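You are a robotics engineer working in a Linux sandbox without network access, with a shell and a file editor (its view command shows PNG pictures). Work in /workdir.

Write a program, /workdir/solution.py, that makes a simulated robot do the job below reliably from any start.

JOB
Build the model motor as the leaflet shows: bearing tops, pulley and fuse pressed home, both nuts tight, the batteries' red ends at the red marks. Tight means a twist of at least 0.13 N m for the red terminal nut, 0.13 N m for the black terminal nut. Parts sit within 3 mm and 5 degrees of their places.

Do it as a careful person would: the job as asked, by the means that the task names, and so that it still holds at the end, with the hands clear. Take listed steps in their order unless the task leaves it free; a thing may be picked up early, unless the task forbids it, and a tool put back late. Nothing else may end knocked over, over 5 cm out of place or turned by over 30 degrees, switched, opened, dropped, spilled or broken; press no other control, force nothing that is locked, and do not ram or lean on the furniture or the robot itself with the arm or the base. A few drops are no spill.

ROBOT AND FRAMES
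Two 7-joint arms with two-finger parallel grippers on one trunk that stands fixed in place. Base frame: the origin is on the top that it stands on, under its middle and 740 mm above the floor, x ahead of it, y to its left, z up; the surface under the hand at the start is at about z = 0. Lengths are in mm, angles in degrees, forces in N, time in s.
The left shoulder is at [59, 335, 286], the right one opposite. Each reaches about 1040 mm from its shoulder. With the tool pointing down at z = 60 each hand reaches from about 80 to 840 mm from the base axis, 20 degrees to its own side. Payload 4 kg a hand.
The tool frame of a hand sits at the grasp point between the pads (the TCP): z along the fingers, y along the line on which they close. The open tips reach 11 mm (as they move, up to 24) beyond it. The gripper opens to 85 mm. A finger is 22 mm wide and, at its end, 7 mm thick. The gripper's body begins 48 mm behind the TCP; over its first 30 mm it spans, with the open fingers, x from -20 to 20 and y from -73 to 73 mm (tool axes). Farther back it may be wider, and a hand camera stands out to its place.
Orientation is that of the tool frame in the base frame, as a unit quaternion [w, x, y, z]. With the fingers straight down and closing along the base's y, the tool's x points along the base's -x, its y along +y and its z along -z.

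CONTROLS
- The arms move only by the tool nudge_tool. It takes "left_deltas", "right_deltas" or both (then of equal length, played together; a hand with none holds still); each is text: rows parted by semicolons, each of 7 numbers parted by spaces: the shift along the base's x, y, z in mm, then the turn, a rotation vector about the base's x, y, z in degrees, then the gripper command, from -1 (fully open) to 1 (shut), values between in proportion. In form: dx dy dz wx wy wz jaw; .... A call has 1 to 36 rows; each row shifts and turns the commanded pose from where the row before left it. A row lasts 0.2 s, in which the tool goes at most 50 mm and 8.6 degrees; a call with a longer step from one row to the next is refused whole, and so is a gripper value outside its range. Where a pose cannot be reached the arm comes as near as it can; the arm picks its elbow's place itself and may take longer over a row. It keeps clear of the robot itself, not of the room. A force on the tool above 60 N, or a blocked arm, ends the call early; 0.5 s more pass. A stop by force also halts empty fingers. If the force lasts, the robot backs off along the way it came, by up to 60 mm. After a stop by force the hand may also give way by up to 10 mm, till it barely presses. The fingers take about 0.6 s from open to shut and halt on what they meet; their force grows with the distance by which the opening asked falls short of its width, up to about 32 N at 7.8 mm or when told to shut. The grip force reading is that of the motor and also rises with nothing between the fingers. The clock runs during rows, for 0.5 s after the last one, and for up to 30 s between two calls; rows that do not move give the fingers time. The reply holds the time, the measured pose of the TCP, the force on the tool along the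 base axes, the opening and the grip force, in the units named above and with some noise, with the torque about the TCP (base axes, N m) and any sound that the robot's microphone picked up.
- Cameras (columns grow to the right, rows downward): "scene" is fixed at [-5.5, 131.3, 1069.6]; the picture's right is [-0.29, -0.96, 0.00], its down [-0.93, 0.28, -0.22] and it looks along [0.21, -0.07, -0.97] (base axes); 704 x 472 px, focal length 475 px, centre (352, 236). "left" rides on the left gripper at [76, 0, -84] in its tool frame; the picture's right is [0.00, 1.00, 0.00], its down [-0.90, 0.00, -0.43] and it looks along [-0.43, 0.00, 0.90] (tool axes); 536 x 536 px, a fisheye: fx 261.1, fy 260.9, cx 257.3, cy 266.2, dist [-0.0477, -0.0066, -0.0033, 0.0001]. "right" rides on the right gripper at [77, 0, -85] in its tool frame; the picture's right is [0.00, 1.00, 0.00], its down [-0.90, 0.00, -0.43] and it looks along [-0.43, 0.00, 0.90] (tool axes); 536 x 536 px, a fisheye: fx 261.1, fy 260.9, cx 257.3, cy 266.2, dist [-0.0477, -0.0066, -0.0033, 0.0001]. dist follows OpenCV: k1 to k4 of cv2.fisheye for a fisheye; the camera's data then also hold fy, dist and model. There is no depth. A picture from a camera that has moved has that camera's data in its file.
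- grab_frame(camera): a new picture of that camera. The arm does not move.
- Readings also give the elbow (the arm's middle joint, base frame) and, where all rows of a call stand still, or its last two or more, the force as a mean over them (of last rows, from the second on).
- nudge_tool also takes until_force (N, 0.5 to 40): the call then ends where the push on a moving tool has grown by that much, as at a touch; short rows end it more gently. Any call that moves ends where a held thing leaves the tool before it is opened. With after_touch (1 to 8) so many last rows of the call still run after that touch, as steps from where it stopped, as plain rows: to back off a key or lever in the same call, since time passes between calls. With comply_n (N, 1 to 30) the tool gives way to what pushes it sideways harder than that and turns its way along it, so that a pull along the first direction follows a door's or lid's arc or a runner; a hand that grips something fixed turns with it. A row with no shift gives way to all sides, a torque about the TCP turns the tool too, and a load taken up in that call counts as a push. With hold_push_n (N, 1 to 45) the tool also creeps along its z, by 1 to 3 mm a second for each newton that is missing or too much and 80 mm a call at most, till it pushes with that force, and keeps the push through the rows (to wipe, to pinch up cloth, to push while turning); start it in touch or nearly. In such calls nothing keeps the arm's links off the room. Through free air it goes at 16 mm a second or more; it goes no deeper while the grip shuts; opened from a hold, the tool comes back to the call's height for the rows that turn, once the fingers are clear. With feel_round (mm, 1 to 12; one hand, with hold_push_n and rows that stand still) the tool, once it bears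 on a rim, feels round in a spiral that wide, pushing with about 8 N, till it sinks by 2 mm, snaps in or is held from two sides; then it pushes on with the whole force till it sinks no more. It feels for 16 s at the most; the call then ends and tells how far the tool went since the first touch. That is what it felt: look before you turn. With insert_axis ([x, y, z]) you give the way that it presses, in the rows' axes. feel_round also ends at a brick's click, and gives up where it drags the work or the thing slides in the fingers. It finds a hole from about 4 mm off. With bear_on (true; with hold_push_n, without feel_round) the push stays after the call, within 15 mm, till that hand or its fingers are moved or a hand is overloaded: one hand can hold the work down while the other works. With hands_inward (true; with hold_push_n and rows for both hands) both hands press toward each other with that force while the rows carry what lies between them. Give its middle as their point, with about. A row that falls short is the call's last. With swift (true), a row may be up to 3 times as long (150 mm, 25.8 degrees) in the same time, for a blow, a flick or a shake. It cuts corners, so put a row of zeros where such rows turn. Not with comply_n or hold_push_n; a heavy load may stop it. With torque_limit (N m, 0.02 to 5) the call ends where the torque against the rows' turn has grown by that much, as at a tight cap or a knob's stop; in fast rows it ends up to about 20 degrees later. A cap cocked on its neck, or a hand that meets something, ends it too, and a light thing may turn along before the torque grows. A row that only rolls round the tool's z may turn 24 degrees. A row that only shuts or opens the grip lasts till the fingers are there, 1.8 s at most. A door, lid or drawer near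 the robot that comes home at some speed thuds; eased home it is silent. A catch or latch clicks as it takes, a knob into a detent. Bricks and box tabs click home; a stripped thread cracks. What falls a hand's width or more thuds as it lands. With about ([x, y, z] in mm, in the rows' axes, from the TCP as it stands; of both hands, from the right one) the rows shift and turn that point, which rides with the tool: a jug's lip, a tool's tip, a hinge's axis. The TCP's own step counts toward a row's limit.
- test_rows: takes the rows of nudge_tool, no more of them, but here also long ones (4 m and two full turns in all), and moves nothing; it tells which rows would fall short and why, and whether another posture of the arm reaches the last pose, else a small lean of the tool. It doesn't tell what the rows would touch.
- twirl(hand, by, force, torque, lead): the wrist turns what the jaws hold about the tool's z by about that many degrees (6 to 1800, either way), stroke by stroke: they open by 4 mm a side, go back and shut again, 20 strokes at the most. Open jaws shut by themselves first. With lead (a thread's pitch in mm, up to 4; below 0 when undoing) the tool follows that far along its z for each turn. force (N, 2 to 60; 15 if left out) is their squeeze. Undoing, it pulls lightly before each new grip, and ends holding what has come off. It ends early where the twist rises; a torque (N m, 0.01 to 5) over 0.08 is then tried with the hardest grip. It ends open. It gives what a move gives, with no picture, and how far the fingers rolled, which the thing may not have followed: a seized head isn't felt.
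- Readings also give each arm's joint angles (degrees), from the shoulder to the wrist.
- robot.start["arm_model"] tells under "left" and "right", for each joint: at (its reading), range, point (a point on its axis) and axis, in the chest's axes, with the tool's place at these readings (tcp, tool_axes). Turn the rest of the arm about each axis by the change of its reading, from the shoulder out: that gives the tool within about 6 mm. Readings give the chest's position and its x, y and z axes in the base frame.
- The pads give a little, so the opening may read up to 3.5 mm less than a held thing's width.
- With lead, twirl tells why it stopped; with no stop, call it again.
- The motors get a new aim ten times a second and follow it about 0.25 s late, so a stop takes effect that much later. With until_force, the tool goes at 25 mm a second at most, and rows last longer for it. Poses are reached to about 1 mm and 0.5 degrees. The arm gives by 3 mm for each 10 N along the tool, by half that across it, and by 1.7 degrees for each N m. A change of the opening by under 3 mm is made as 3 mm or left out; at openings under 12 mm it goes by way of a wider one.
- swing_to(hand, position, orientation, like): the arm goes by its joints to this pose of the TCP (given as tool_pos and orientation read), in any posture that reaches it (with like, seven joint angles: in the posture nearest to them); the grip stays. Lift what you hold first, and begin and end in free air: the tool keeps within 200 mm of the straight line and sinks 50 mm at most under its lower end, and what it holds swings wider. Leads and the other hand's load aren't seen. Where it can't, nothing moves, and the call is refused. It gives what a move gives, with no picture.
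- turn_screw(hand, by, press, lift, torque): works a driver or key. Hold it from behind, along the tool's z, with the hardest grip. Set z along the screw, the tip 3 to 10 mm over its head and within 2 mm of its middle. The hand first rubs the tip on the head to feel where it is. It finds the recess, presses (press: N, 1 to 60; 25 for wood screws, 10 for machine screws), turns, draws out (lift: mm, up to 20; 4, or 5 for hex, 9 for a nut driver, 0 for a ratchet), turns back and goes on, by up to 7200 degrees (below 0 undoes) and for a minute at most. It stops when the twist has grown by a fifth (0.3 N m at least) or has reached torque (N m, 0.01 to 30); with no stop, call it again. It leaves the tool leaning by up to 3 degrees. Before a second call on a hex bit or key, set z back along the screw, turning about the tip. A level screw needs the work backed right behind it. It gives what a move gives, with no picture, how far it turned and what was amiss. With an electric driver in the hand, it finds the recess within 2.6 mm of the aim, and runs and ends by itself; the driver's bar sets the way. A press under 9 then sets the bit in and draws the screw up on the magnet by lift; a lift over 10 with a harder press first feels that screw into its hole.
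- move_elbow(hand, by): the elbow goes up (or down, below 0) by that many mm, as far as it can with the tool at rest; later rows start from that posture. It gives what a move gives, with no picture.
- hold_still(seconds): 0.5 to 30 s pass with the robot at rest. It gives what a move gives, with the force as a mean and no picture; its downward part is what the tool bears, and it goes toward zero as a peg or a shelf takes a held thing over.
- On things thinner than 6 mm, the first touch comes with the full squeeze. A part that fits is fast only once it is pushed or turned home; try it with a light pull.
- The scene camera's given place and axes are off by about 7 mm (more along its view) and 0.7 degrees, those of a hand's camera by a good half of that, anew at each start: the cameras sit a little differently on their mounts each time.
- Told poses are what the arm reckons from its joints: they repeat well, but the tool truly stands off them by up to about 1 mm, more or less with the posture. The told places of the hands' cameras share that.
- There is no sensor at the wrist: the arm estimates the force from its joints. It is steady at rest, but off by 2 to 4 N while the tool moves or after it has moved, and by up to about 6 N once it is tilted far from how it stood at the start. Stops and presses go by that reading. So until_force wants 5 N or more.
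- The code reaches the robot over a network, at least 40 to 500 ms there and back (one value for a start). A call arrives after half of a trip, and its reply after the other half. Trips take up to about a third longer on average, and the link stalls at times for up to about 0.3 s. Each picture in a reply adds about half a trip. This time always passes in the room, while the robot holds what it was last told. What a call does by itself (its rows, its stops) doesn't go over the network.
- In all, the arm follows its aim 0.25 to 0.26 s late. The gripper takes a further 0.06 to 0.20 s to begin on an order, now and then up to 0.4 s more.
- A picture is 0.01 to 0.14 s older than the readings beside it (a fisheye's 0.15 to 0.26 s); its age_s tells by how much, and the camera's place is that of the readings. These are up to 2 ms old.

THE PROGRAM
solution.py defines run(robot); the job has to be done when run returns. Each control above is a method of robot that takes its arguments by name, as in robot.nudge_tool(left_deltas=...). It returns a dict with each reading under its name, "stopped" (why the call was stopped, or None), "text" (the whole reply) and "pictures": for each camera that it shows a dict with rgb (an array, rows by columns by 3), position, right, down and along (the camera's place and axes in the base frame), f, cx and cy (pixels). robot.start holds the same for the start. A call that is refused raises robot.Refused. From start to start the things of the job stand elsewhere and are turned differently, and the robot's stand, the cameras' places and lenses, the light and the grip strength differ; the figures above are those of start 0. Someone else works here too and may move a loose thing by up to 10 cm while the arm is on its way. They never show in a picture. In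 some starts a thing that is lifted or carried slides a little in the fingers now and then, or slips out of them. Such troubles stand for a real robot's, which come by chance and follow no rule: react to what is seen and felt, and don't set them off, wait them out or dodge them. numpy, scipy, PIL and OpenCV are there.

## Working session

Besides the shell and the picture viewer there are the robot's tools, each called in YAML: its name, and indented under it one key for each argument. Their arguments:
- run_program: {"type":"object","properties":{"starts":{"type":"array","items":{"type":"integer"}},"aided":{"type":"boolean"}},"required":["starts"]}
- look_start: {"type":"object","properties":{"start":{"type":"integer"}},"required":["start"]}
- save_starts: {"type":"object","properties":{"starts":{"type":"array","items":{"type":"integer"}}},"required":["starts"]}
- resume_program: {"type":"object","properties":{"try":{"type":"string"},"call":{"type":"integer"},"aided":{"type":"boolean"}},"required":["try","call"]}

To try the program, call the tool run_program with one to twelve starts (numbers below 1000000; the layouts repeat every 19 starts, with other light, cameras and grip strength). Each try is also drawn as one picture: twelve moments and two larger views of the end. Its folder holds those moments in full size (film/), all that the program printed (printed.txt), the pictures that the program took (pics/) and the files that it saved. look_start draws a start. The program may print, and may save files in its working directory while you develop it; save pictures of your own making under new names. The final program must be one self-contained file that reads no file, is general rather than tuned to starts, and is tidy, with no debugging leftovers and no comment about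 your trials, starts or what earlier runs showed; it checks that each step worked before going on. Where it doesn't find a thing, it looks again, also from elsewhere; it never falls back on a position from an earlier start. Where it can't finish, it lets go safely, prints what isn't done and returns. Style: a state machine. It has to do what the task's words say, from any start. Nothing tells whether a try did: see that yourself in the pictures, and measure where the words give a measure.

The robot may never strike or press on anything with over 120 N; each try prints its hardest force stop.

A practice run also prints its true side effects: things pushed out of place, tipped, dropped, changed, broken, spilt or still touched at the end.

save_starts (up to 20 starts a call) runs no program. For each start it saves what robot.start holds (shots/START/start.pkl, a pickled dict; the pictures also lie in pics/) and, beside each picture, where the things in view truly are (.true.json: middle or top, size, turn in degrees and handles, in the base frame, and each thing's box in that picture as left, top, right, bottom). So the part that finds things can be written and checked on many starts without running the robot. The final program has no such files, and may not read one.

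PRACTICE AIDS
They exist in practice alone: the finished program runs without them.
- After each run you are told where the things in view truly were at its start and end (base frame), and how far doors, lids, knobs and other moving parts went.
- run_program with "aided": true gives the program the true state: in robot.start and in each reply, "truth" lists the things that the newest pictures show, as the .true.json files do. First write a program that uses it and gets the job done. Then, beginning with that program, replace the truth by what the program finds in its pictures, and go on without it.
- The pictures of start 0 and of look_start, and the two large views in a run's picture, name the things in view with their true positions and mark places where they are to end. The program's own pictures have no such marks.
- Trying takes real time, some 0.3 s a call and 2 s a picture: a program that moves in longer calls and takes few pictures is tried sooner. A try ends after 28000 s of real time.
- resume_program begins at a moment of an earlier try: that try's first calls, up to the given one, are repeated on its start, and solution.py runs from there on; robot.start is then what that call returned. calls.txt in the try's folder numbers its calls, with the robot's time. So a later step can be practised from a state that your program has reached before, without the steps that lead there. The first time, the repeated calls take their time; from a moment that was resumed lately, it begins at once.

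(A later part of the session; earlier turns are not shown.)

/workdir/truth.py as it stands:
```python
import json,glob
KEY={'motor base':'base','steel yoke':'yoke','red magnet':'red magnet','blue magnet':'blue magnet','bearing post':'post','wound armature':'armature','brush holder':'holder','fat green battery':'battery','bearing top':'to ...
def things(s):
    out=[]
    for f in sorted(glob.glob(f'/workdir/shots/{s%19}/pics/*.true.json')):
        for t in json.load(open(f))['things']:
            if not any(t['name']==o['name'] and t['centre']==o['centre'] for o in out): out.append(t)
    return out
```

```bash
cd /workdir && cat src/e_kit.py src/j_grasp.py
```

```text
# ---------------------------------------------------------------------------
# The kit: its parts, how they may lie and be held, and the steps of the leaflet
# ---------------------------------------------------------------------------

TABLE, TRAY, PLATE = 0.0, 5.0, 14.0
FLOOR = (TABLE + TRAY) / 2
AXIS_Y, AXIS_Z = 26.0, 57.7
BOTH = (-1, 1)

UPRIGHT = np.eye(3)
ON_FACE, ON_EDGE, ON_HEAD = turn(EY, 90), turn(EX, 90), turn(EX, 180)
HALF_TURNS = [UPRIGHT, turn(EZ, 180)]
FLIPS = HALF_TURNS + [turn(EX, 180), turn(EY, 180)]


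# The pads close along one axis on the box between the x, y and z bounds, all taken in the axes of basis.
Grip = namedtuple("Grip", "axis x y z basis", defaults=(UPRIGHT,))


class Kind:
    """A kind of part.

    grips: the places where the pads may close on it; rests: the ways in which it may lie;
    alike: turns about its middle that leave it the same; round_axis: the axis about which any turn
    leaves it the same; stands: the rests in which it may be set down to be taken from above;
    rigour: over 1 for a kind that is easily confused with other things, as a bearing top is with a label."""

    def __init__(self, name, colour, solids, grips, rests, alike=(UPRIGHT,), round_axis=None, spacing=1.2,
                 stands=(UPRIGHT,), rigour=1.0):
        self.name, self.colour, self.shape, self.rigour = name, colour, Shape(solids, spacing), rigour
        self.grips = [Grip(*grip) for grip in grips]
        self.rests, self.round_axis, self.stands = rests, round_axis, list(stands)
        self.waist = min(min(self.shape.high - self.shape.low) / 2, 16)
        middle = pose(self.shape.middle)
        self.alike = [middle @ pose(rotation=r) @ inverse(middle) for r in alike]

    @cached_property
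    def lies(self):
        """For each rest, frames turned all ways about the vertical, the coloured faces over the origin."""
        step = min(np.degrees(3 * self.shape.spacing / self.shape.radius), 10)
        anchor = self.shape.skin[0][self.shape.skin[2] == self.colour].mean(0)
        lies = []
        for rest in self.rests:
            first = self.resting(rest, (0, 0, 0))
            first = shifted(first, -apply(first, anchor) * (1, 1, 0))
            same = [gap(self.nearest(pose(rotation=turn(EZ, a)) @ first, first), first)[1] < 1 for a in (90, 180)]
            span = 1 if same[0] else 180 if same[1] else 360
            lies.append([pose(rotation=turn(EZ, yaw)) @ first for yaw in ticks(0, span, step)])
        return lies

    def spins(self, frame):
        """The frame turned about the part's round axis, if it has one; a lying part keeps y near level."""
        if self.round_axis is None:
            return [frame]
        axis, angles = frame[:3, :3] @ self.round_axis, range(0, 360, 15)
        if abs(axis[2]) < 0.9:
            frame = self.spun(frame, np.cross(EZ, axis))
            angles = [a + b for a in (0, 180) for b in (0, 4, -4, 8, -8, 15, -15, 24, -24)]
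        return [frame @ pose(rotation=turn(self.round_axis, angle)) for angle in angles]

    def variants(self, frame):
        """All frames that describe the part standing at this frame."""
        return [spin for a in self.alike for spin in self.spins(frame @ a)]

    def spun(self, frame, y):
        """The frame turned about the round axis till its y axis is nearest to y."""
        local = y @ frame[:3, :3]
        angle = np.degrees(np.arctan2(np.cross(EY, local) @ self.round_axis, local[1]))
        return frame @ pose(rotation=turn(self.round_axis, angle))

    def nearest(self, frame, goal):
        """Of all frames that describe the part standing at frame, the one most like goal."""
        frames = [frame @ a for a in self.alike]
        if self.round_axis is not None:
            frames = [self.spun(f, goal[:3, 1]) for f in frames]
        return min(frames, key=lambda f: gap(f, goal)[1])

    def steadied(self, frame, most=12):
        """The frame with its lean taken out, or None if the part leans by more than most."""
        lean = frame[2, :3]
        if self.round_axis is not None and abs(lean @ self.round_axis) < 0.7:
            upward = unit(lean - self.round_axis * (lean @ self.round_axis))
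        else:
            upward = np.round(0.7 * lean)
        if not upward.any() or slope(lean, upward) > most:
            return None
        middle = pose(self.shape.middle)
        return frame @ middle @ twist(np.r_[0, 0, 0, np.cross(upward, lean)]) @ inverse(middle)

    def foot(self, frame):
        """The height of the part's lowest point."""
        return float((self.shape.cloud @ frame[2, :3]).min() + frame[2, 3])

    def resting(self, rotation, position):
        """The frame of the part with its middle over a position and its lowest point on it."""
        drop = self.foot(pose(rotation=rotation))
        return pose(np.array(position, float) - [*(rotation @ self.shape.middle)[:2], drop], rotation)


def yoke_side(s):
    return ([Box((-19.8, 19.8), (35.5 * s, 38.2 * s), (0, 45), "steel"),
             Box((-17.8, 17.8), (22.5 * s, 33.5 * s), (3.2, 28.5), "dark")]
            + walls((0, 28 * s), (35.6, 11), 1.7, (3.2, 37.8), "dark"))


def magnet(name, colour):
    bounds = (-17, 17), (-5, 5), (0, 30)
    return Kind(name, colour, [Box(*bounds, colour)], [(1, *bounds), (0, *bounds)],
                [UPRIGHT, ON_EDGE, ON_FACE], FLIPS)


def nut(name, colour):
    return Kind(name, colour,
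                [Cylinder(2, (0, 3.2), 6, colour), Cylinder(2, (3.2, 14.4), 9.3, colour),
                 disc((0, 0, 14.4), 2.6, EZ, "hole"), disc((0, 0, 0), 2.6, -EZ, "hole")],
                [(1, (0, 0), (-9.3, 9.3), (3.2, 14.4))],
                [UPRIGHT, ON_FACE, turn(EY, 45), turn(EY, 135), ON_HEAD], round_axis=EZ, spacing=1.0,
                stands=[UPRIGHT, ON_FACE])


def corner_grip(angle):
    """A grip across a diagonal of the fuse, to get it out of a narrow place."""
    basis = turn(EY, -angle)
    x, _, z = (np.array([(9.4 * np.sign(angle), 0, 12.2), (-7.3 * np.sign(angle), 0, -6.6)]) @ basis).T
    return 0, sorted(x), (-1.5, 1.5), (z.mean() - 0.5, z.mean() + 0.5), basis


BASE = Kind(
    "base", "cream",
    [Box((-107.5, 107.5), (-74.5, 74.5), (0, PLATE), "cream", 8)]
    + walls((-24, AXIS_Y), (41, 78), 2.4, (PLATE, 18), "cream")
    + [wall for s in BOTH for wall in walls((62 * s, AXIS_Y), (10.8, 24.8), 2.7, (PLATE, 23), "cream")]
    + [wall for y in (62, -10) for wall in walls((32, y), (17, 17), 2.4, (PLATE, 18), "cream")]
    + [Cylinder(2, (PLATE, 67), 2.3, "metal", (32, y, 0)) for y in (62, -10)]
    + [wall for x in (-68, -6) for wall in walls((x, -52), (52.4, 28), 2.4, (PLATE, 22.6), "dark")]
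    + [Box((x - 26.2, x + 26.2), (-66, -38), (PLATE, PLATE + 0.3), "dark") for x in (-68, -6)]
    + walls((56, -52), (15.6, 4.2), 2.5, (PLATE, 21.7), "dark")
    + [disc((52, 62, PLATE), 4.8, EZ, "red"), disc((52, -10, PLATE), 4.8, EZ, "dark")],
    [], [UPRIGHT], spacing=2.5)
YOKE = Kind("yoke", "steel", [Box((-19.8, 19.8), (-35.5, 35.5), (0, 3.2), "steel")] + yoke_side(1) + yoke_side(-1),
            [(1, (-20, 20), (-38.3, 38.3), (0, 45)), (1, (-19, 19), (20.8, 38.3), (3, 38)),
             (0, (-19.8, 19.8), (21, 38), (3, 38))],
            [UPRIGHT, ON_FACE, ON_EDGE, ON_HEAD], HALF_TURNS, spacing=1.8, stands=[UPRIGHT, ON_FACE])
RED_MAGNET, BLUE_MAGNET = magnet("red magnet", "red"), magnet("blue magnet", "blue")
POST = Kind("bearing post", "blue",
            [Box((-5, 5), (-12, 12), (0, 9.2), "blue"), Box((-7, 7), (-16, 16), (9.2, 40.3), "blue")]
            + [Box((-7, 7), (3.2 * s, 16 * s), (40.3, 47), "blue") for s in BOTH]
            + [Cylinder(2, (47, 52.8), 2.1, "blue", (0, 10 * s, 0)) for s in BOTH],
            [(axis, (-7, 7), (-16, 16), (9.2, 47)) for axis in (0, 1)],
            [UPRIGHT, ON_FACE, ON_EDGE], HALF_TURNS)
ARMATURE = Kind("armature", "copper",
                [Cylinder(0, (-47, 110), 2.8, "metal"), Cylinder(0, (-18, 18), 18.9, "core"),
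                 Cylinder(0, (-22, 22), 13.5, "copper"), Cylinder(0, (22, 46.2), 3.9, "sleeve"),
                 Cylinder(0, (46.2, 66.2), 7.9, "copper"), Cylinder(0, (-28, -25), 6, "white"),
                 Cylinder(0, (73.5, 76.5), 6, "white"), Cylinder(0, (94.5, 96.5), 5, "metal")],
                [(1, (46.2, 66.2), (-7.9, 7.9), (0, 0))],
                [UPRIGHT, turn(EY, 8)], round_axis=EX, spacing=1.5)
TOP = Kind("bearing top", "white",
           [Box((-6.5, 6.5), (-16.3, 16.3), (0, 12), "white", 4.7)]
           + [disc((0, 10 * s, 6 + 6 * t), 2.25, t * EZ, "hole") for s in BOTH for t in BOTH],
           [(1, (-2, 2), (-16.3, 16.3), (0, 12)), (0, (-6.5, 6.5), (-11, 11), (0, 12))],
           [UPRIGHT, ON_FACE], FLIPS, spacing=1.0, rigour=1.35)
PULLEY = Kind("pulley", "orange",
              [Cylinder(2, (0, 3.5), 16, "orange"), Cylinder(2, (3.5, 9.7), 13, "orange"),
               Cylinder(2, (9.7, 13.2), 16, "orange"), disc((0, 0, 13.2), 3.4, EZ, "hole"),
               disc((0, 0, 0), 3.4, -EZ, "hole")],
              [(1, (0, 0), (-16, 16), (0, 13.2))], [UPRIGHT, ON_FACE], [UPRIGHT, ON_HEAD], EZ,
              stands=[ON_FACE])
HOLDER = Kind("brush holder", "brown",
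              walls((0, 0), (5.8, 5.8), 5.1, (0, 48), "brown")
              + [Box((-4, 4), (8, 19.8), (39.5, 47.3), "brass"), Box((-3, 3), (19.8, 27), (40.5, 46.6), "dark")],
              [(0, (-8, 8), (-8, 8), (0, 48)), (1, (-8, 8), (-8, 8), (0, 38))],
              [UPRIGHT, ON_FACE, ON_FACE.T, ON_EDGE, turn(EX, -65), ON_HEAD], stands=[UPRIGHT, ON_FACE])
RED_NUT, BLACK_NUT = nut("red nut", "red"), nut("black nut", "dark")
FUSE = Kind("fuse", "yellow",
            [Box((-9.4, 9.4), (-3, 3), (0, 12.2), "yellow"), Box((-7.3, 7.3), (-1.5, 1.5), (-6.6, 0), "metal")],
            [(axis, (-9.4, 9.4), (-3, 3), (0, 12.2)) for axis in (0, 1)]
            + [(2, (-7.3, 7.3), (-2, 2), (-6.6, 12.2))] + [corner_grip(s * a) for a in (30, 48, 66) for s in BOTH],
            [ON_EDGE, UPRIGHT, ON_HEAD, ON_FACE], HALF_TURNS, spacing=0.8, stands=[ON_EDGE])
BATTERY = Kind("battery", "green",
               [Cylinder(0, (-23.4, 11.3), 12.9, "green"), Cylinder(0, (11.3, 23.4), 12.9, "red"),
                Cylinder(0, (23.4, 25.8), 2.5, "metal")],
               [(1, (-23, 23), (-13, 13), (0, 0))], [UPRIGHT, ON_FACE.T], round_axis=EX, spacing=1.5)

# From the commutator's rear end to the outer face of a pulley that is home.
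HUB_SPAN = 63.9

# The two stands that hold the armature in its tray, in the frame of the armature lying on them.
STANDS = Shape([Box((x - 4, x + 4), (-15, 15), (-24, 5), "dark") for x in (-36, 86)])

# seat: the part's frame on the base; depth: how far it slides in, along way; host: the step whose
# part takes it; finish: what is still to be done once it is there; drop: how far short of its
# seat it is let go.
Step = namedtuple("Step", "name kind seat depth host finish way drop", defaults=(None, None, -EZ, 0.0))

STEPS = [
    Step("yoke", YOKE, pose((-24, AXIS_Y, PLATE)), 4.0),
    Step("red magnet", RED_MAGNET, pose((-24, AXIS_Y + 28, 42.7)), 9.3, "yoke"),
    Step("blue magnet", BLUE_MAGNET, pose((-24, AXIS_Y - 28, 42.7)), 9.3, "yoke"),
    Step("rear post", POST, pose((-62, AXIS_Y, 14.3)), 9.0),
    Step("front post", POST, pose((62, AXIS_Y, 14.3)), 9.0),
    Step("armature", ARMATURE, pose((-24.2, AXIS_Y, AXIS_Z)), 6.5),
    Step("rear bearing top", TOP, pose((-62, AXIS_Y, 61.5)), 6.0, "rear post", "press"),
    Step("front bearing top", TOP, pose((62, AXIS_Y, 61.5)), 6.0, "front post", "press"),
    Step("pulley", PULLEY, pose((72.5, AXIS_Y, AXIS_Z), ON_FACE), 13.0, "armature", "pinch", -EX, 1.5),
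    Step("red side brush holder", HOLDER, pose((32, 62, PLATE), turn(EZ, 180)), 53.0),
    Step("black side brush holder", HOLDER, pose((32, -10, PLATE)), 53.0),
    Step("red nut", RED_NUT, pose((32, 62, 62)), 5.0, None, "tighten"),
    Step("black nut", BLACK_NUT, pose((32, -10, 62)), 5.0, None, "tighten"),
    Step("fuse", FUSE, pose((56, -52, 21.7)), 6.6, None, "press"),
    Step("rear battery", BATTERY, pose((-68.6, -52, 27.2)), 8.4, drop=2.0),
    Step("front battery", BATTERY, pose((-6.6, -52, 27.2)), 8.4, drop=2.0),
]
STEP = {step.name: step for step in STEPS}


# ---------------------------------------------------------------------------
# Choosing a grasp that suits both the place where a part lies and the place where it goes
# ---------------------------------------------------------------------------

# A bearing is one orientation of the tool in a part's frame, with many places for the TCP.
Bearing = namedtuple("Bearing", "rotation width places costs")
Stand = namedtuple("Stand", "frame opening joints")
Plan = namedtuple("Plan", "cost arm grasp width pick place")

HOVER, STEEPEST, AMPLE = 45.0, 68.0, 6.0


def clearances(rotation, places, width, points):
    """The hand's distance from the points, up to AMPLE, for TCP places in the plane between its pads."""
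    local, shifts = (points - places[0]) @ rotation, (places - places[0]) @ rotation
    x, y, z = local[:, 0], np.abs(local[:, 1]), local[:, 2]
    (x0, _, z0), (x1, _, z1) = shifts.min(0) - AMPLE, shifts.max(0) + AMPLE
    least = np.full(len(places), AMPLE)
    for low, high in hand_boxes(round(2 * width) / 2):
        near = ((z < high[2] + z1) & (z > low[2] + z0) & (y > low[1] - AMPLE) & (y < high[1] + AMPLE)
                & (x < high[0] + x1) & (x > low[0] + x0))
        if near.any():
            middle, half = (low + high) / 2, (high - low) / 2
            out = np.maximum(np.abs(x[near] - middle[0] - shifts[:, :1]) - half[0],
                             np.abs(z[near] - middle[2] - shifts[:, 2:]) - half[2])
            least = np.minimum(least, np.maximum(out, np.abs(y[near] - middle[1]) - half[1]).min(1))
    return least


@lru_cache(None)
def bearings(kind):
    """The ways to hold a part, costed by how firm each is."""
    found = []
    for (axis, *bounds, basis), sign, angle in itertools.product(kind.grips, BOTH, np.arange(0, 360, 7.5)):
        (low, high), centre = np.array(bounds, float).T, kind.shape.skin[0].mean(0) @ basis
        middle, width = (low + high) / 2, high[axis] - low[axis]
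        face = np.array(list(itertools.product(
            *([middle[k]] if k == axis else ticks(low[k], high[k], (high - low).max() / 20) for k in range(3)))))
        y = sign * np.eye(3)[axis]
        rotation = axes(y, turn(y, angle) @ np.roll(y, 1))
        x, _, z = ((face - middle) @ rotation).T
        offset, depth = (a.reshape(-1, 1) for a in np.meshgrid(
            np.linspace(-1, 1, 17) * (x.max() + 7), np.geomspace(2.6, min(np.ptp(z) + 8, 22), 16)))
        inside = np.minimum(PAD_HALF_WIDTH - np.abs(x - offset), z.min() + depth - z)
        share = (inside > 0) / np.maximum((inside > 0).sum(1, keepdims=True), 1)
        touch = share @ face
        spread = np.sqrt(np.maximum(share @ (face ** 2).sum(1) - (touch ** 2).sum(1), 0))
        deepest = ((z.min() + depth - z) * (inside > 0)).max(1)
        costs = ((2.5 + 0.12 * np.linalg.norm((touch - centre)[:, :2], axis=1)) / (spread + 0.5)
                 + 0.025 * np.abs(share @ x - offset[:, 0]) + np.maximum(6 - inside.max(1), 0) / 8
                 + 1.5 * np.maximum(1 - deepest / 16, 0) ** 2 + 0.002 * depth[:, 0] + max(width - 60, 0) / 40)
        places = middle + np.hstack([offset, 0 * offset, z.min() + depth - fingertip(width)]) @ rotation.T
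        rotation, places = basis @ rotation, places @ basis.T
        usable = (inside.max(1) > 2) & (clearances(rotation, places, width + 2, kind.shape.cloud) > 0)
        if usable.any():
            found.append(Bearing(rotation, width, places[usable], costs[usable]))
    return found


class Station:
    """One end of a carry: the frames that the part may have there, and what is in the way.

    path lists where the open hand is on its way there, each as a distance back along its fingers
    and a shift; coaxial asks for a tool that stands on the part's upright axis."""

    def __init__(self, room, frames, floor, points, clutter, plays, path, coaxial=False):
        self.room, self.frames, self.floor, self.coaxial = room, np.array(frames), floor, coaxial
        self.points, self.clutter, self.plays, self.path = points, clutter, plays, path

    def leaning(self, bearing):
        """For each frame, a cost for a tool that does not point straight down; inf if it leans too far."""
        camera_side, closing, fingers = (self.frames[:, 2, :3] @ bearing.rotation).T
        lean = np.degrees(np.arccos(np.clip(-fingers, -1, 1)))
        cost = 0.8 * (lean / 45) ** 2 + lean / 300 + 4 * np.abs(closing) + 0.3 * np.maximum(-camera_side, 0)
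        return np.where((lean < (3 if self.coaxial else STEEPEST)) & (np.abs(closing) < 0.45), cost, np.inf)

    def nearness(self, frame, bearing):
        """For each place of a bearing, a cost for nearness to other things, and the best opening."""
        rotation, places = frame[:3, :3] @ bearing.rotation, apply(frame, bearing.places)
        lowest = (hand_corners(bearing.width) @ rotation[2]).min() + places[:, 2] - self.floor
        usable = (lowest > 0.6) & ((np.hypot(*bearing.places[:, :2].T) < 0.5) | (not self.coaxial))
        shut = clearances(rotation, places, bearing.width, self.points)
        swept = np.vstack([self.points] + [self.points + back * rotation[:, 2] - shift for back, shift in self.path])
        openings, costs = np.minimum(bearing.width + np.array(self.plays), FULL_OPENING), []
        for rank, opening in enumerate(openings):
            clear = np.minimum(shut, clearances(rotation, places, opening, swept))
            low = np.minimum(*(clearances(rotation, places, w, self.clutter) for w in (bearing.width, opening)))
            cost = (1.2 * (1 - clear / AMPLE) ** 2 + 1.5 * np.clip(1 - low / 2, 0, 2.5)
                    + 0.1 * np.maximum(2.5 - lowest, 0) + 0.15 * rank)
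            costs.append(np.where(usable & (clear > 0.6), cost, np.inf))
        return np.min(costs, 0), openings[np.argmin(costs, 0)]

    def stands(self, bearing, arms, limit):
        """For each arm: the least cost at each place of a bearing, and the stand that gives it."""
        leaning = self.leaning(bearing)
        frames, leaning = self.frames[leaning < limit], leaning[leaning < limit]
        tools = frames @ pose(bearing.places[bearing.costs.argmin()], bearing.rotation)
        known, result = {}, {}
        for arm in arms if len(frames) else []:
            joints, strain = self.room.postures(arm, tools)
            least = leaning + 0.5 * strain
            costs, stands = np.full(len(bearing.costs), np.inf), np.full(len(bearing.costs), None)
            for i in np.argsort(least):
                if least[i] >= min(limit, (costs + bearing.costs - bearing.costs.min()).min() + 0.2):
                    break
                if i not in known:
                    known[i] = self.nearness(frames[i], bearing)
                for k in np.flatnonzero(least[i] + known[i][0] < costs):
                    costs[k], stands[k] = least[i] + known[i][0][k], Stand(frames[i], known[i][1][k], joints[i])
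            if np.isfinite(costs).any():
                result[arm] = costs, stands
        return result


def plan_carry(kind, source, target, arms, limit=np.inf):
    """The cheapest plan to take a part from one station to another, or None."""
    options = [(b.costs.min(), source.leaning(b).min(), target.leaning(b).min(), b) for b in bearings(kind)]
    best = None
    for hold, lean_here, lean_there, bearing in sorted(options, key=lambda option: sum(option[:3])):
        if hold + lean_here + lean_there >= limit:
            break
        there = target.stands(bearing, arms, limit - hold - lean_here)
        for arm, (costs, picks) in source.stands(bearing, list(there), limit - hold - lean_there).items():
            total = bearing.costs + costs + there[arm][0]
            k = total.argmin()
            grasp, ends = pose(bearing.places[k], bearing.rotation), (picks[k], there[arm][1][k])
            if total[k] < limit and all(source.room.can_back(arm, end.joints, end.frame @ grasp, back)
                                        for end, back in zip(ends, (HOVER, 15))):
                best, limit = Plan(total[k], arm, grasp, bearing.width, *ends), total[k] - 0.02
    return best


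def pick_station(bench, part, clutter=NOTHING):
    """Where a part lies: the hand comes straight down, then along its fingers."""
    path = [(HOVER / 2, 0), (HOVER, 0), (HOVER, 30 * EZ)]
    return Station(bench.room, part.kind.variants(part.frame), max(part.kind.foot(part.frame), 0),
                   np.vstack([bench.obstacles(part.middle, 230, part), part.bumps]), clutter, (14, 8), path)


def seat_station(bench, step, part):
    """Where a part goes on the motor: it comes along the step's way, and the hand leaves backward."""
    way, goal = bench.way(step), bench.goal(step)
    path = [(25, 0), (0, -(step.depth + 8) * way)]
    return Station(bench.room, step.kind.spins(shifted(goal, -step.drop * way)), 2.0,
                   bench.obstacles(goal[:3, 3], 230, part), NOTHING, (7,), path, step.finish == "tighten")


def table_station(bench, part, frames, floor=0.5):
    """A free spot where a part may be set down in one of the given frames."""
    spot = apply(frames[0], part.kind.shape.middle)
    return Station(bench.room, frames, floor, bench.obstacles(spot, 230, part), NOTHING, (10,), [(HOVER, 0)])


def lying(kind, rest, spot):
    """The frames of a part that rests on a spot, turned any way."""
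    frames = []
    for alike in kind.alike:
        if all(slope((rest @ alike[:3, :3])[2], frame[2, :3]) > 1 for frame in frames):
            frames += [kind.resting(turn(EZ, yaw) @ rest, spot) @ alike for yaw in range(0, 360, 15)]
    return frames


def layings(bench, part):
    """Lists of frames for a part on free spots: as it may be stood, and as it lies now."""
    kind, square = part.kind, part.kind.steadied(part.frame, 40)
    rests = list(kind.stands)
    if square is not None and all(gap(kind.nearest(frame, square), square)[1] > 20
                                  for rest in rests for frame in lying(kind, rest, (0, 0, 0))):
        rests.append(square[:3, :3])
    return [lying(kind, rest, spot) for rest, spot in itertools.product(rests, bench.free_spots(part))]


def stops(bench, part, target, limit):
    """Stations on the table from which a part can be carried to a target, with the cost of that."""
    kind = part.kind
    for frames in layings(bench, part):
        for _ in range(2):
            plan = frames and plan_carry(kind, table_station(bench, part, frames), target, bench.room.arms, limit)
            if not plan:
                break
            apart = np.array([gap(kind.nearest(frame, plan.pick.frame), plan.pick.frame)[1] for frame in frames])
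            trace('stop', np.round(frames[0][2, :3]), np.round(frames[0][:2, 3]), round(plan.cost, 2))
            yield plan.cost, table_station(bench, part, list(itertools.compress(frames, apart < 5)))
            frames = list(itertools.compress(frames, apart > 20))


def plan_route(bench, part, source, seat, toll):
    """The first carry on a part's cheapest way to its seat, and whether it ends there.

    The part may be set down on the table up to twice, at a toll, to be taken anew. If even so
    there is no way, any carry to a free spot will do for a start."""
    def risk(cost):
        return share * cost + 1.5 * max(cost - 5.5, 0)

    targets, best, least = [(0.0, seat)], None, np.inf
    for share, enough in ((1.0, 3.2), (0.6, 5.6), (0.6, np.inf)):
        for ahead, target in targets:
            plan = plan_carry(part.kind, source, target, bench.room.arms, (least - ahead) / share)
            trace('first', round(ahead, 2), plan and round(plan.cost, 2))
            if plan is not None and ahead + risk(plan.cost) < least:
                best, least = (plan, target is seat), ahead + risk(plan.cost) - 0.1
        if least < np.inf and best[0].cost < enough or enough == np.inf:
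            break
        targets = sorted(((ahead + risk(cost) + toll, stop) for ahead, target in targets[:1]
                          for cost, stop in stops(bench, part, target, (least - ahead - toll - 0.3) / share)),
                         key=lambda entry: entry[0])
    if least < np.inf:
        return best
    plans = (plan_carry(part.kind, source, table_station(bench, part, frames), bench.room.arms)
             for frames in layings(bench, part))
    return next(filter(None, plans), None), False
```

```bash
cd /workdir && cat dev.py && cat tmp/zoom.py && cat off.py && cat sub.py && cat stub fin py && ls -t tmp | head -30 && ls runs | tail -30 && df -h . | tail -1
```

```text
import sys,pickle,time,json,os,glob,traceback,io,zlib
import numpy as np
class Rec:
    """robot wrapper that records every call"""
    def __init__(s,robot,n=0):
        s._r=robot; s.start=robot.start; s.Refused=robot.Refused; s.n=n; s.f=open('log.txt','w'); s.rec=open('rec.pkl','wb'); s.t0=time.time(); s.last=robot.start
        pickle.dump(('start',{},robot.start),s.rec)
    def log(s,*a):
        with np.printoptions(suppress=True,precision=2,legacy='1.25'): print(f'[{s.n} {time.time()-s.t0:.0f}s]',*a,file=s.f,flush=True)
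    def __getattr__(s,name):
        if name.startswith('_'): raise AttributeError(name)
        def f(**k):
            try: r=getattr(s._r,name)(**k)
            except s.Refused as e:
                s.log('REFUSED',name,e); pickle.dump((name,k,('refused',str(e))),s.rec); raise
            s.n+=1
            q=r
            if r.get('pictures'): q=dict(r,pictures={c:dict(p,rgb=None) for c,p in r['pictures'].items()})
            pickle.dump((name,k,q,s.n),s.rec); s.rec.flush(); s.last=r
            return r
        return f
def kinds():
    import core
    return {k.name:k for k in vars(core).values() if isinstance(k,core.Kind)}
class Pk(pickle.Pickler):
    def persistent_id(s,o):
        import core
        if isinstance(o,Rec): return ('robot',)
        if isinstance(o,core.Kind): return ('kind',o.name)
        if isinstance(o,core.Step): return ('step',o.name)
        if isinstance(o,core.View): return ('view',o.file,o.lens,o.blockers[0][1],o.width)
def view_from(file,lens,tool,width):
    import core,cv2
    p=json.load(open(file.replace('.png','.json'))); p['rgb']=cv2.imread(file)[:,:,::-1]
    v=core.View(p,lens,[(core.hand_shape(width),tool,1.0)]); v.file=file; v.width=width; return v
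class Un(pickle.Unpickler):
    def persistent_load(s,p):
        import core
        if p[0]=='robot': return s.robot
        if p[0]=='kind': return kinds()[p[1]]
        if p[0]=='step': return core.STEP[p[1]]
        if p[1] not in s.cache: s.cache[p[1]]=view_from(*p[1:])
        return s.cache[p[1]]
def load(run,call,robot=None):
    u=Un(open(sorted(glob.glob(f'/workdir/runs/{run}/ck/{call:04d}_*.pkl'))[0],'rb')); u.robot=robot; u.cache={}; job,name=u.load()
    if not hasattr(job.room,'unreached'): job.room.unreached={a:np.zeros((0,7)) for a in job.arms}
    return job,name
def nearest(r,kind,point):
    from truth import KEY
    name={'bearing post':'post','brush holder':'holder','bearing top':'top'}.get(kind.name,kind.name)
    ts=[t for t in r.last.get('truth',[]) if KEY.get(t['name'])==name]
    return min(ts,key=lambda t:np.linalg.norm(point-t['centre']),default=None)
def main(robot,resume=None,state=None,hook=None):
    import core
    r=Rec(robot,resume[1] if resume else 0); os.makedirs('ck',exist_ok=True); os.makedirs('v',exist_ok=True); count=[0]
    look=core.Arm.look
    def look2(arm):
        import cv2
        v=look(arm); v.width=round(arm.width); v.file=os.path.abspath(f'v/{r.n:04d}.png'); p=r.last['pictures'][arm.name]
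        cv2.imwrite(v.file,np.ascontiguousarray(p['rgb'][:,:,::-1])); json.dump({k:np.asarray(x).tolist() for k,x in p.items() if k!='rgb'},open(v.file.replace('.png','.json'),'w')); return v
    core.Arm.look=look2
    def trace(*a):
        if a[0]=='state':
            job,st=a[1:]; count[0]+=1
            Pk(open(f'ck/{r.n:04d}_{count[0]:03d}.pkl','wb')).dump((job,st.__name__)); r.log('==',st.__name__,job.step and job.step.name)
            if hook: hook(job,st,r)
        elif a[0]=='read':
            if a[1].get('heard'): r.log('HEARD',a[1]['heard'])
        elif a[0]=='part':
            t=nearest(r,a[1].kind,a[1].middle)
            if t: r.log('  T part err',np.round(a[1].middle-t['centre'],1),'tilt',t['tilt'],round(core.slope(a[1].frame[:3,2])))
        elif a[0]=='inhand':
            job=a[1]; arm=job.plan.arm; k=job.part.kind; m=core.apply(job.held,k.shape.middle); t=nearest(r,k,core.apply(arm.tool,m))
            if t: r.log('  T inhand',np.round(core.apply(core.inverse(arm.tool),t['centre'])-m,1),'tilt',t['tilt'],round(core.slope((arm.tool@job.held)[:3,2])))
        elif a[0]=='aim': pass
        else: r.log(*a)
    core.trace=trace
    try:
        if resume:
            job,name=load(*resume,r)
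            for arm in job.arms: arm.read(robot.start) if arm.name+'_tool_pos' in robot.start else None
            st=state(job,r) if state else getattr(job,name)
        else: job=core.Job(r); st=job.survey
        job.run(st)
    except StopIteration: r.log('stopped by hook')
    except Exception: r.log(traceback.format_exc()); print('EXCEPTION')
def records(run):
    f=open(glob.glob(f'/workdir/runs/{run}*/rec.pkl')[0],'rb'); out=[]
    while True:
        try: out.append(pickle.load(f))
        except (EOFError,pickle.UnpicklingError): return out
from off import *
import dev,json
def load_view(run,call,job):
    f=f'/workdir/runs/{run}/v/{int(call):04d}.png'; p=json.load(open(f.replace('.png','.json')))
    R=RC.setdefault(run,{x[3]:x for x in recs(run) if len(x)>3}); cam=R[int(call)][1]['camera']; arm=[x for x in job.arms if x.name==cam][0]
    return dev.view_from(f,arm.lens,camera_pose(p)@inverse(arm.mount),round(R[int(call)-1][2][cam+'_gripper_width']))
RC={}
def job_at(run,call):
    cks=sorted(int(os.path.basename(f)[:4]) for f in glob.glob(f'/workdir/runs/{run}/ck/*.pkl'))
    return dev.load(run,min([c for c in cks if c>=call] or cks[-1:]))[0]
if __name__=='__main__':
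    run=sys.argv[1]; c=np.array(eval(sys.argv[2]),float); w=float(sys.argv[3]); ims=[]
    for a in sys.argv[4:]:
        call=int(a.rstrip('m')); job=job_at(run,call); v=load_view(run,call,job)
        ims.append(label(crop(v,[b[:2] for b in job.bench.blockers()] if a[-1]=='m' else [],apply(job.bench.base.frame,c),w,450),a))
    save('tmp/a.png',sheet(ims,min(3,len(ims))))
"""offline helpers"""
import sys,glob,pickle,time,os; sys.path.insert(0,'/workdir')
from core import *
import core
from dev import records
from truth import things,KEY
RUNS=[os.path.basename(d) for d in sorted(glob.glob('/workdir/runs/009_*')+glob.glob('/workdir/runs/010_*'))]
KINDS={'yoke':YOKE,'red magnet':RED_MAGNET,'blue magnet':BLUE_MAGNET,'post':POST,'armature':ARMATURE,'holder':HOLDER,'battery':BATTERY,'top':TOP,'pulley':PULLEY,'red nut':RED_NUT,'black nut':BLACK_NUT}
def recs(run):
    f=open(f'/workdir/runs/{run}/rec.pkl','rb'); out=[]
    while True:
        try: out.append(pickle.load(f))
        except (EOFError,pickle.UnpicklingError): return out
def views(run,with_start=False):
    R=recs(run); st=R[0][2]; lens={n:Lens() for n in ('left','right','scene')}; out=[]; last=st
    mount={n:inverse(tool_pose(st,n))@camera_pose(st['pictures'][n]) for n in ('left','right')}
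    for i,(name,k,r) in enumerate(R):
        if not isinstance(r,dict): continue
        if 'left_gripper_width' in r: last=r
        if name=='start' and not with_start: continue
        for cam,p in (r.get('pictures') or {}).items():
            if cam=='scene': v=View(p,lens[cam])
            else: v=View(p,lens[cam],[(hand_shape(round(last[cam+'_gripper_width'])),camera_pose(p)@inverse(mount[cam]),1.0)])
            v.name=cam; v.call=i; out.append(v)
    return out
def true_frame(t):
    if t['name']=='motor base': return pose((*t['centre'][:2],0),turn(EZ,t['yaw']))
    k=KINDS[KEY[t['name']]]; R=turn(EZ,t['yaw'])
    return pose(np.array(t['centre'])-R@k.shape.middle,R)
def save(n,im): cv2.imwrite(n,np.ascontiguousarray(np.clip(im,0,255).astype(np.uint8)[:,:,::-1]))
def crop(v,items,centre,w=60,n=240):
    """zoomed picture round a point with outlines of (shape,frame) items"""
    c=v.project(np.array(centre,float)); half=w/2*v.focal[0]/np.linalg.norm(np.array(centre)-v.eye); s=n/2/half
    M=np.array([[s,0,n/2-s*c[0]],[0,s,n/2-s*c[1]]]); im=cv2.warpAffine(v.image,M,(n,n),flags=cv2.INTER_CUBIC).clip(0,255).astype(np.uint8)
    for j,(shape,frame) in enumerate(items):
        p=Contour(shape,frame,v).point
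        if len(p):
            for q in (v.project(apply(frame,p))-c)*s+n/2: cv2.circle(im,(int(q[0]*16),int(q[1]*16)),10,[(255,0,255),(0,255,255),(255,255,0)][j%3],-1,cv2.LINE_AA,4)
    return im
def sheet(ims,cols):
    ims=list(ims); ims+=[np.zeros_like(ims[0])]*(-len(ims)%cols)
    return np.vstack([np.hstack(ims[i:i+cols]) for i in range(0,len(ims),cols)])
def label(im,t):
    im=np.ascontiguousarray(im); cv2.putText(im,t,(3,12),0,0.4,(0,0,0),3); cv2.putText(im,t,(3,12),0,0.4,(255,255,0),1); return im
def cviews(run):
    HE=pickle.load(open('/workdir/tmp/he.pkl','rb')); V=[v for v in views(run,True) if v.name!='scene']
    for v in V: v.lens.correction=HE[run,v.name]
    return V,HE[run,'left','base']
R10=[r for r in RUNS if r.startswith('010')]
import json
def pviews(run,widths={}):
    """views from the runner's own pics, by picture number"""
    lens={n:Lens() for n in ('left','right')}; out={}
    st=pickle.load(open(sorted(glob.glob('/workdir/shots/*/start.pkl'))[0],'rb'))
    for f in glob.glob(f'/workdir/runs/{run}/pics/*.png'):
        n,cam=os.path.basename(f)[:-4].split('_')
        if cam=='scene': continue
        p=json.load(open(f[:-3]+'json')); p['rgb']=cv2.imread(f)[:,:,::-1]
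        mount=inverse(tool_pose(st,cam))@camera_pose(st['pictures'][cam])
        v=View(p,lens[cam],[(hand_shape(widths.get(int(n),85)),camera_pose(p)@inverse(mount),1.0)]); v.name=cam; v.n=int(n); out[int(n)]=v
    return dict(sorted(out.items()))
def sub(f,*pairs):
    f='/workdir/src/'+f+'.py' if '.' not in f else f
    s=open(f).read()
    for a,b in zip(pairs[::2],pairs[1::2]):
        assert s.count(a)==1,(f,a,s.count(a)); s=s.replace(a,b)
    open(f,'w').write(s)
#!/bin/sh
cd /workdir && python build.py && printf "import sys; sys.path.insert(0,'/workdir'); import dev\ndef run(robot): dev.main(robot)\n" > solution.py
#!/bin/sh
cd /workdir && python -c "
import build; open('solution.py','w').write(build.final())" && python -c "import solution" && md5sum solution.py
#!/bin/bash
cd /workdir && python build.py >/dev/null && PYTHONPATH=$PYTHONPATH:/workdir OMP_NUM_THREADS=1 OPENBLAS_NUM_THREADS=1 python "$@"
mem.log
odd.py
src_v1
y116c.py
a.png
hold3.py
h2.pkl
h1.pkl
o1.txt
hold2.py
ck3.py
rot.py
y116b.py
drops.py
y116.py
ps.py
final_v1.py
lint.py
r86.py
e16.py
ref4.py
e15.py
ref3.py
sw.pkl
ref2.py
t85.py
e14.py
zerr2.py
zerr.py
y91.py
028_start71
029_start71
030_start77
030_start78
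030_start82
030_start83
030_start85
030_start86
030_start91
030_start94
031_start85
032_start86
033_start86
034_start86
035_start114
035_start115
035_start116
035_start117
035_start118
035_start119
035_start120
035_start121
036_start104
036_start105
036_start106
036_start109
036_start110
036_start115
036_start116
036_start117
/dev/vda        252G   31G   51G  39% /
```

```bash
cd /workdir && cat src/d_view.py
```

```text
# ---------------------------------------------------------------------------
# Pictures, and fitting a shape's pose to the edges in them
# ---------------------------------------------------------------------------

SHINY = {"metal", "steel", "core", "brass", "hole"}

# Each material: boxes of hue (degrees), saturation and brightness (1 is the picture's median).
ANY = (-99, 399)
COPPER = (10, 35), (0.42, 2), (0.15, 9)
STEEL = [(ANY, (-1, 0.08), ANY), (ANY, (-1, 0.45), (-1, 0.6))]
COLOURS = {
    "red": [((-20, 14), (0.3, 2), (0.12, 9))],
    "sleeve": [((0, 22), (0.3, 2), (0.15, 9))],
    "copper": [COPPER],
    "orange": [((17, 43), (0.3, 2), (0.55, 9))],
    "brown": [((8, 50), (0.14, 0.6), (-1, 1.05))],
    "yellow": [((38, 72), (0.24, 2), (0.6, 9))],
    "brass": [((38, 72), (0.26, 2), (0.2, 9))],
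    "green": [((135, 178), (0.3, 2), (0.1, 9))],
    "blue": [((211, 240), (0.4, 2), (0.1, 9))],
    "cream": [((15, 80), (0.04, 0.33), (0.7, 9)), (ANY, (-1, 0.12), (1.2, 9))],
    "white": [((-10, 90), (-1, 0.25), (0.4, 9)), (ANY, (-1, 0.07), (1.1, 9)), (ANY, (-1, 0.13), (1.4, 9))],
    "dark": [(ANY, (-1, 0.38), (-1, 0.45)), (ANY, (-1, 0.06), (-1, 0.85))],
    "table": [((190, 225), (0.06, 0.4), (0.3, 9))],
    "steel": STEEL,
    "core": STEEL + [COPPER],
}


def sample(image, pixels):
    """Bilinear look-up of an image at an array of pixel positions."""
    flat = pixels.reshape(-1, 2).astype(np.float32)
    padded = np.resize(flat, (len(flat) // 256 + 1, 256, 2))
    values = cv2.remap(image, padded, None, cv2.INTER_LINEAR, borderMode=cv2.BORDER_REPLICATE)
    values = values.reshape(-1, *image.shape[2:])[:len(flat)]
    return values.reshape(*pixels.shape[:-1], *image.shape[2:])


def camera_pose(picture):
    directions = np.column_stack([picture["right"], picture["down"], picture["along"]])
    return pose(picture["position"], Rotation.from_matrix(directions).as_matrix())


class Lens:
    """How a camera really sits, as against what the robot tells."""

    def __init__(self):
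        self.correction = np.eye(4)


class View:
    """One picture, with the camera's pose and the things that may block its sight."""

    def __init__(self, picture, lens, blockers=()):
        self.rgb = np.array(picture["rgb"], np.uint8)
        self.told, self.lens, self.blockers = camera_pose(picture), lens, blockers
        self.focal = np.array([picture["f"], picture.get("fy", picture["f"])], float)
        self.centre = np.array([picture["cx"], picture["cy"]], float)
        self.fisheye = picture.get("model") == "fisheye"
        self.maps = {}
        self.bend = np.append(np.array(picture.get("dist", np.zeros(4)), float)[::-1], 1.0)

    @property
    @lru_cache(6)
    def image(self):
        return self.rgb.astype(np.float32)

    @property
    def camera(self):
        return self.told @ self.lens.correction

    @property
    def eye(self):
        return self.camera[:3, 3]

    @cached_property
    def tones(self):
        """Hue, saturation and relative brightness of each pixel; burnt-out pixels count as bright and grey."""
        height, width = self.rgb.shape[:2]
        grey = self.image[int(0.82 * height):int(0.93 * height), int(0.41 * width):int(0.56 * width)].mean((0, 1))
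        balanced = (self.image + 3) * (grey[1] / grey) ** (0.6 * self.fisheye)
        hue, saturation, value = cv2.split(cv2.cvtColor(balanced, cv2.COLOR_RGB2HSV))
        usual = np.median(value[self.clear > 0.5])
        burnt = np.clip((self.image.min(2) - 225) / 20, 0, 1)
        brightness = np.maximum(value / usual, 1.4 * burnt)
        return np.array([(hue + 60) % 360 - 60, saturation * (1 - burnt), brightness], np.float16)

    @cached_property
    def clear(self):
        """1 for the pixels that show the room, 0 for those that show the hand or nothing."""
        height, width = self.rgb.shape[:2]
        pixels = np.dstack(np.meshgrid(np.arange(2, width, 4), np.arange(2, height, 4))).astype(float)
        seen = self.sees(self.eye + 400 * self.rays(pixels.reshape(-1, 2))).reshape(pixels.shape[:2])
        return cv2.resize(cv2.erode(seen.astype(np.float32), np.ones((3, 3))), (width, height))

    def likeness(self, colour):
        """How much each pixel looks like a material, from 0 to 1; unseen pixels are undecided."""
        if colour not in self.maps:
            tones = self.tones.astype(np.float32)
            like = np.max([np.prod([np.clip(np.minimum(tone - low, high - tone) / softness + 0.5, 0, 1)
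                                    for tone, (low, high), softness in zip(tones, box, (8, 0.08, 0.25))], 0)
                           for box in COLOURS[colour]], 0)
            self.maps[colour] = np.uint8(255 * (like * self.clear + 0.3 * (1 - self.clear)))
        return self.maps[colour] / np.float32(255)

    @property
    def roughness(self):
        """How sharply the picture changes at each pixel: small on the bare table and tray floors."""
        level = np.log(cv2.GaussianBlur(self.image, None, 1.0) + 15)
        return np.hypot(*(cv2.Sobel(level, -1, d, 1 - d) / 8 for d in (0, 1))).max(2)

    def project(self, points):
        local = apply(inverse(self.camera), points)
        if not self.fisheye:
            return self.centre + self.focal * local[..., :2] / np.maximum(local[..., 2:], 1e-6)
        radius = np.maximum(np.hypot(local[..., :1], local[..., 1:2]), 1e-9)
        angle = np.minimum(np.arctan2(radius, local[..., 2:]), 1.5)
        return self.centre + self.focal * local[..., :2] * angle * np.polyval(self.bend, angle ** 2) / radius

    def rays(self, pixels):
        flat = (np.asarray(pixels, float) - self.centre) / self.focal
        if not self.fisheye:
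            return unit(np.concatenate([flat, np.ones_like(flat[..., :1])], -1)) @ self.camera[:3, :3].T
        bent = np.maximum(np.linalg.norm(flat, axis=-1, keepdims=True), 1e-9)
        angle = bent
        for _ in range(6):
            angle = np.minimum(bent / np.polyval(self.bend, angle ** 2), 1.5)
        return np.concatenate([flat * np.sin(angle) / bent, np.cos(angle)], -1) @ self.camera[:3, :3].T

    def at_height(self, pixels, z):
        rays = self.rays(pixels)
        return self.eye + rays * ((z - self.eye[2]) / np.minimum(rays[..., 2:], -1e-3))

    def in_picture(self, pixels, border=8):
        size = np.array(self.rgb.shape[1::-1])
        inside = ((pixels > border) & (pixels < size - 1 - border)).all(-1)
        if self.fisheye:
            inside &= np.linalg.norm(pixels - self.centre, axis=-1) < 0.49 * size[0] - border
        return inside

    def sees(self, points, others=()):
        """Which points are in the picture and not behind a blocker or one of the others."""
        seen = self.in_picture(self.project(points))
        for shape, frame, margin in [*self.blockers, *others]:
            back = inverse(frame)
            eye, local = apply(back, self.eye), apply(back, points)
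            aside = np.linalg.norm(np.cross(unit(local - eye), shape.middle - eye), axis=1)
            doubtful = seen & (aside < shape.radius + 2 * margin)
            if doubtful.any():
                seen[doubtful] = ~shape.hides(eye, local[doubtful], margin)
        return seen


def find_edges(image, pixels, normals, expected, reach):
    """Look along each normal for the nearest strong change in the expected direction of colour.

    Gives its offset in pixels and its strength."""
    steps = np.arange(-reach - 1.5, reach + 1.6, 0.5)
    along = np.column_stack([-normals[:, 1], normals[:, 0]])
    line = pixels[:, None] + steps[:, None] * normals[:, None]
    profile = sum(sample(image, line + k * along[:, None]) for k in (-1, 0, 1)) / 3
    profile = (profile * expected[:, None]).sum(2)
    rise = np.maximum(profile[:, 4:] + profile[:, 3:-1] - profile[:, 1:-3] - profile[:, :-4], 0) / 3
    before, here, after = rise[:, :-2], rise[:, 1:-1], rise[:, 2:]
    offsets = steps[3:-3]
    merit = np.where((here >= before) & (here > after), np.sqrt(here), 0) / (1 + (offsets / reach) ** 2)
    rows, best = np.arange(len(pixels)), merit.argmax(1)
    before, here, after = before[rows, best], here[rows, best], after[rows, best]
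    fine = 0.25 * (before - after) / np.minimum(before - 2 * here + after, -1e-6)
    return offsets[best] + np.clip(fine, -0.5, 0.5), np.where(merit[rows, best] > 0, here, 0)


def shade(normals, frame):
    """Rough brightness of faces that are lit from above."""
    return 0.58 + 0.42 * np.maximum(normals @ frame[2, :3], -0.3)


class Contour:
    """The edges and faces of a shape that one view should show at about a given pose."""

    def __init__(self, shape, frame, view, others=()):
        eye = apply(inverse(frame), view.eye)
        point, tangent, across = shape.outline(eye)
        keep = view.sees(apply(frame, point + 0.6 * across), others)
        self.view, self.point, self.tangent, self.across = view, point[keep], tangent[keep], across[keep]
        self.sides = [shape.cast(eye, self.point + s * self.across) for s in (-0.3, 0.3)]
        skin, normal, _ = shape.skin
        facing = (unit(eye - skin) * normal).sum(1) > 0.2
        facing[facing] = ~shape.hides(eye, (skin + 0.1 * normal)[facing])
        facing[facing] = view.sees(apply(frame, skin[facing]), others)
        self.skin, self.skin_normal, self.skin_colour = (v[facing] for v in shape.skin)

    def place(self, frame):
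        """Points in space, their pixels, the normals in the picture, and the pixels that each
        point moves along its normal for a shift along x, y and z."""
        points = apply(frame, self.point)
        pixels = self.view.project(points)
        rates = (self.view.project(points[:, None] + 0.1 * np.eye(3)) - pixels[:, None]) / 0.1
        along, across = (np.einsum("nk,nkp->np", v @ frame[:3, :3].T, rates) for v in (self.tangent, self.across))
        normals = unit(np.column_stack([-along[:, 1], along[:, 0]]))
        normals *= np.where((normals * across).sum(1) < 0, -1.0, 1.0)[:, None]
        return points, pixels, normals, np.einsum("nkp,np->nk", rates, normals)

    def contrast(self, frame, pixels, normals, reach):
        """The change of colour to be expected across each edge.

        Matt faces take the colour that the picture shows for their material, shaded by their
        slope; holes are darker; background and shiny faces are read from beside the edge."""
        image = self.view.image
        seen = sample(image, self.view.project(apply(frame, self.skin))) / shade(self.skin_normal, frame)[:, None]
        materials = {name: np.median(seen[self.skin_colour == name], axis=0)
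                     for name in set(self.skin_colour) - SHINY}
        tones = []
        for sign, (colour, normal) in zip((-1, 1), self.sides):
            tone = sample(image, pixels + sign * (1 + reach) * normals)
            for name, material in materials.items():
                tone[colour == name] = material * shade(normal[colour == name], frame)[:, None]
            tones.append(tone)
        for (colour, _), tone, other in zip(self.sides, tones, tones[::-1]):
            tone[colour == "hole"] = 0.45 * other[colour == "hole"]
        return tones[1] - tones[0]

    def measure(self, frame, pivot, reach):
        """For each edge sample: how it moves with the pose, with a spread of bright into dark and
        with a swelling of the shape; then its offset, its weight, and how plain it should be."""
        points, pixels, normals, rates = self.place(frame)
        contrast = self.contrast(frame, pixels, normals, reach)
        offsets, strength = find_edges(self.view.image, pixels, normals, unit(contrast), reach)
        expected = np.clip(np.linalg.norm(contrast, axis=1) / 30 - 0.3, 0, 1)
        jacobian = np.column_stack([rates, np.cross(points - pivot, rates),
                                    np.tanh(2 * unit(contrast).sum(1)), self.sides[1][0] == ""])
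        weights = expected * np.clip(strength / 15 - 0.15, 0, 1)
        return jacobian, offsets, weights, np.maximum(expected, 0.4 * jacobian[:, 7])


Fit = namedtuple("Fit", "frame support contours")


def fit(shape, frame, views, spread, reaches, others=(), prior=None, basis=np.eye(3)):
    """Move a shape onto the edges that the views show.

    spread holds three shifts and three turns, along and about the axes of basis, by which the
    pose may well differ from the prior; reaches are the search widths in pixels, round by round.
    support tells what share of the expected edges was found."""
    prior = frame if prior is None else prior
    contours = [c for c in (Contour(shape, frame, v, others) for v in views) if len(c.point) > 5]
    if not contours:
        return Fit(frame, 0.0, contours)
    both = np.kron(np.eye(2), basis)
    stiffness = np.diag(np.full(8, 15.0))
    stiffness[:6, :6] = both @ np.diag(np.r_[spread[:3], np.radians(spread[3:])] ** -2.0) @ both.T
    for reach in reaches:
        pivot = apply(frame, shape.middle)
        jacobian, offsets, weights, expected = map(
            np.concatenate, zip(*(c.measure(frame, pivot, reach) for c in contours)))
        home = np.r_[apply(prior, shape.middle) - pivot, np.radians(rotvec(prior[:3, :3] @ frame[:3, :3].T)), 0, 0]
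        step, misses = np.zeros(8), offsets
        for softness in (1.0, 0.6, 0.4, 0.3, 0.25, 0.25):
            weighted = jacobian.T * weights / (1 + (misses / (softness * reach)) ** 2)
            step = np.linalg.solve(weighted @ jacobian + stiffness, weighted @ offsets + stiffness @ home)
            misses = offsets - jacobian @ step
        frame = pose(pivot) @ twist(step[:6]) @ pose(-pivot) @ frame
    support = (np.minimum(2 * weights, expected) * np.exp(-misses ** 2)).sum() / (expected.sum() + 3)
    return Fit(frame, float(support), contours)


def colouring(found, upward=-1.0):
    """How much each visible point of a fitted shape has its own colour, on faces turned at least so far upward."""
    likeness = []
    for contour in found.contours:
        lit = contour.skin_normal @ found.frame[2, :3] > upward
        pixels = contour.view.project(apply(found.frame, contour.skin))
        for name in set(contour.skin_colour[lit]) & set(COLOURS):
            likeness += list(sample(contour.view.likeness(name), pixels[lit & (contour.skin_colour == name)]))
    return likeness


def is_borne_out(found):
    """Whether a fit has enough of its edges, and its lit faces, if they show, have their own colours."""
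    likeness = colouring(found, 0.5)
    trace('colour', len(likeness), likeness and round(float(np.mean(likeness)), 2), round(found.support, 2))
    return found.support > 0.4 and (len(likeness) < 50 or np.mean(likeness) > 0.25)
```

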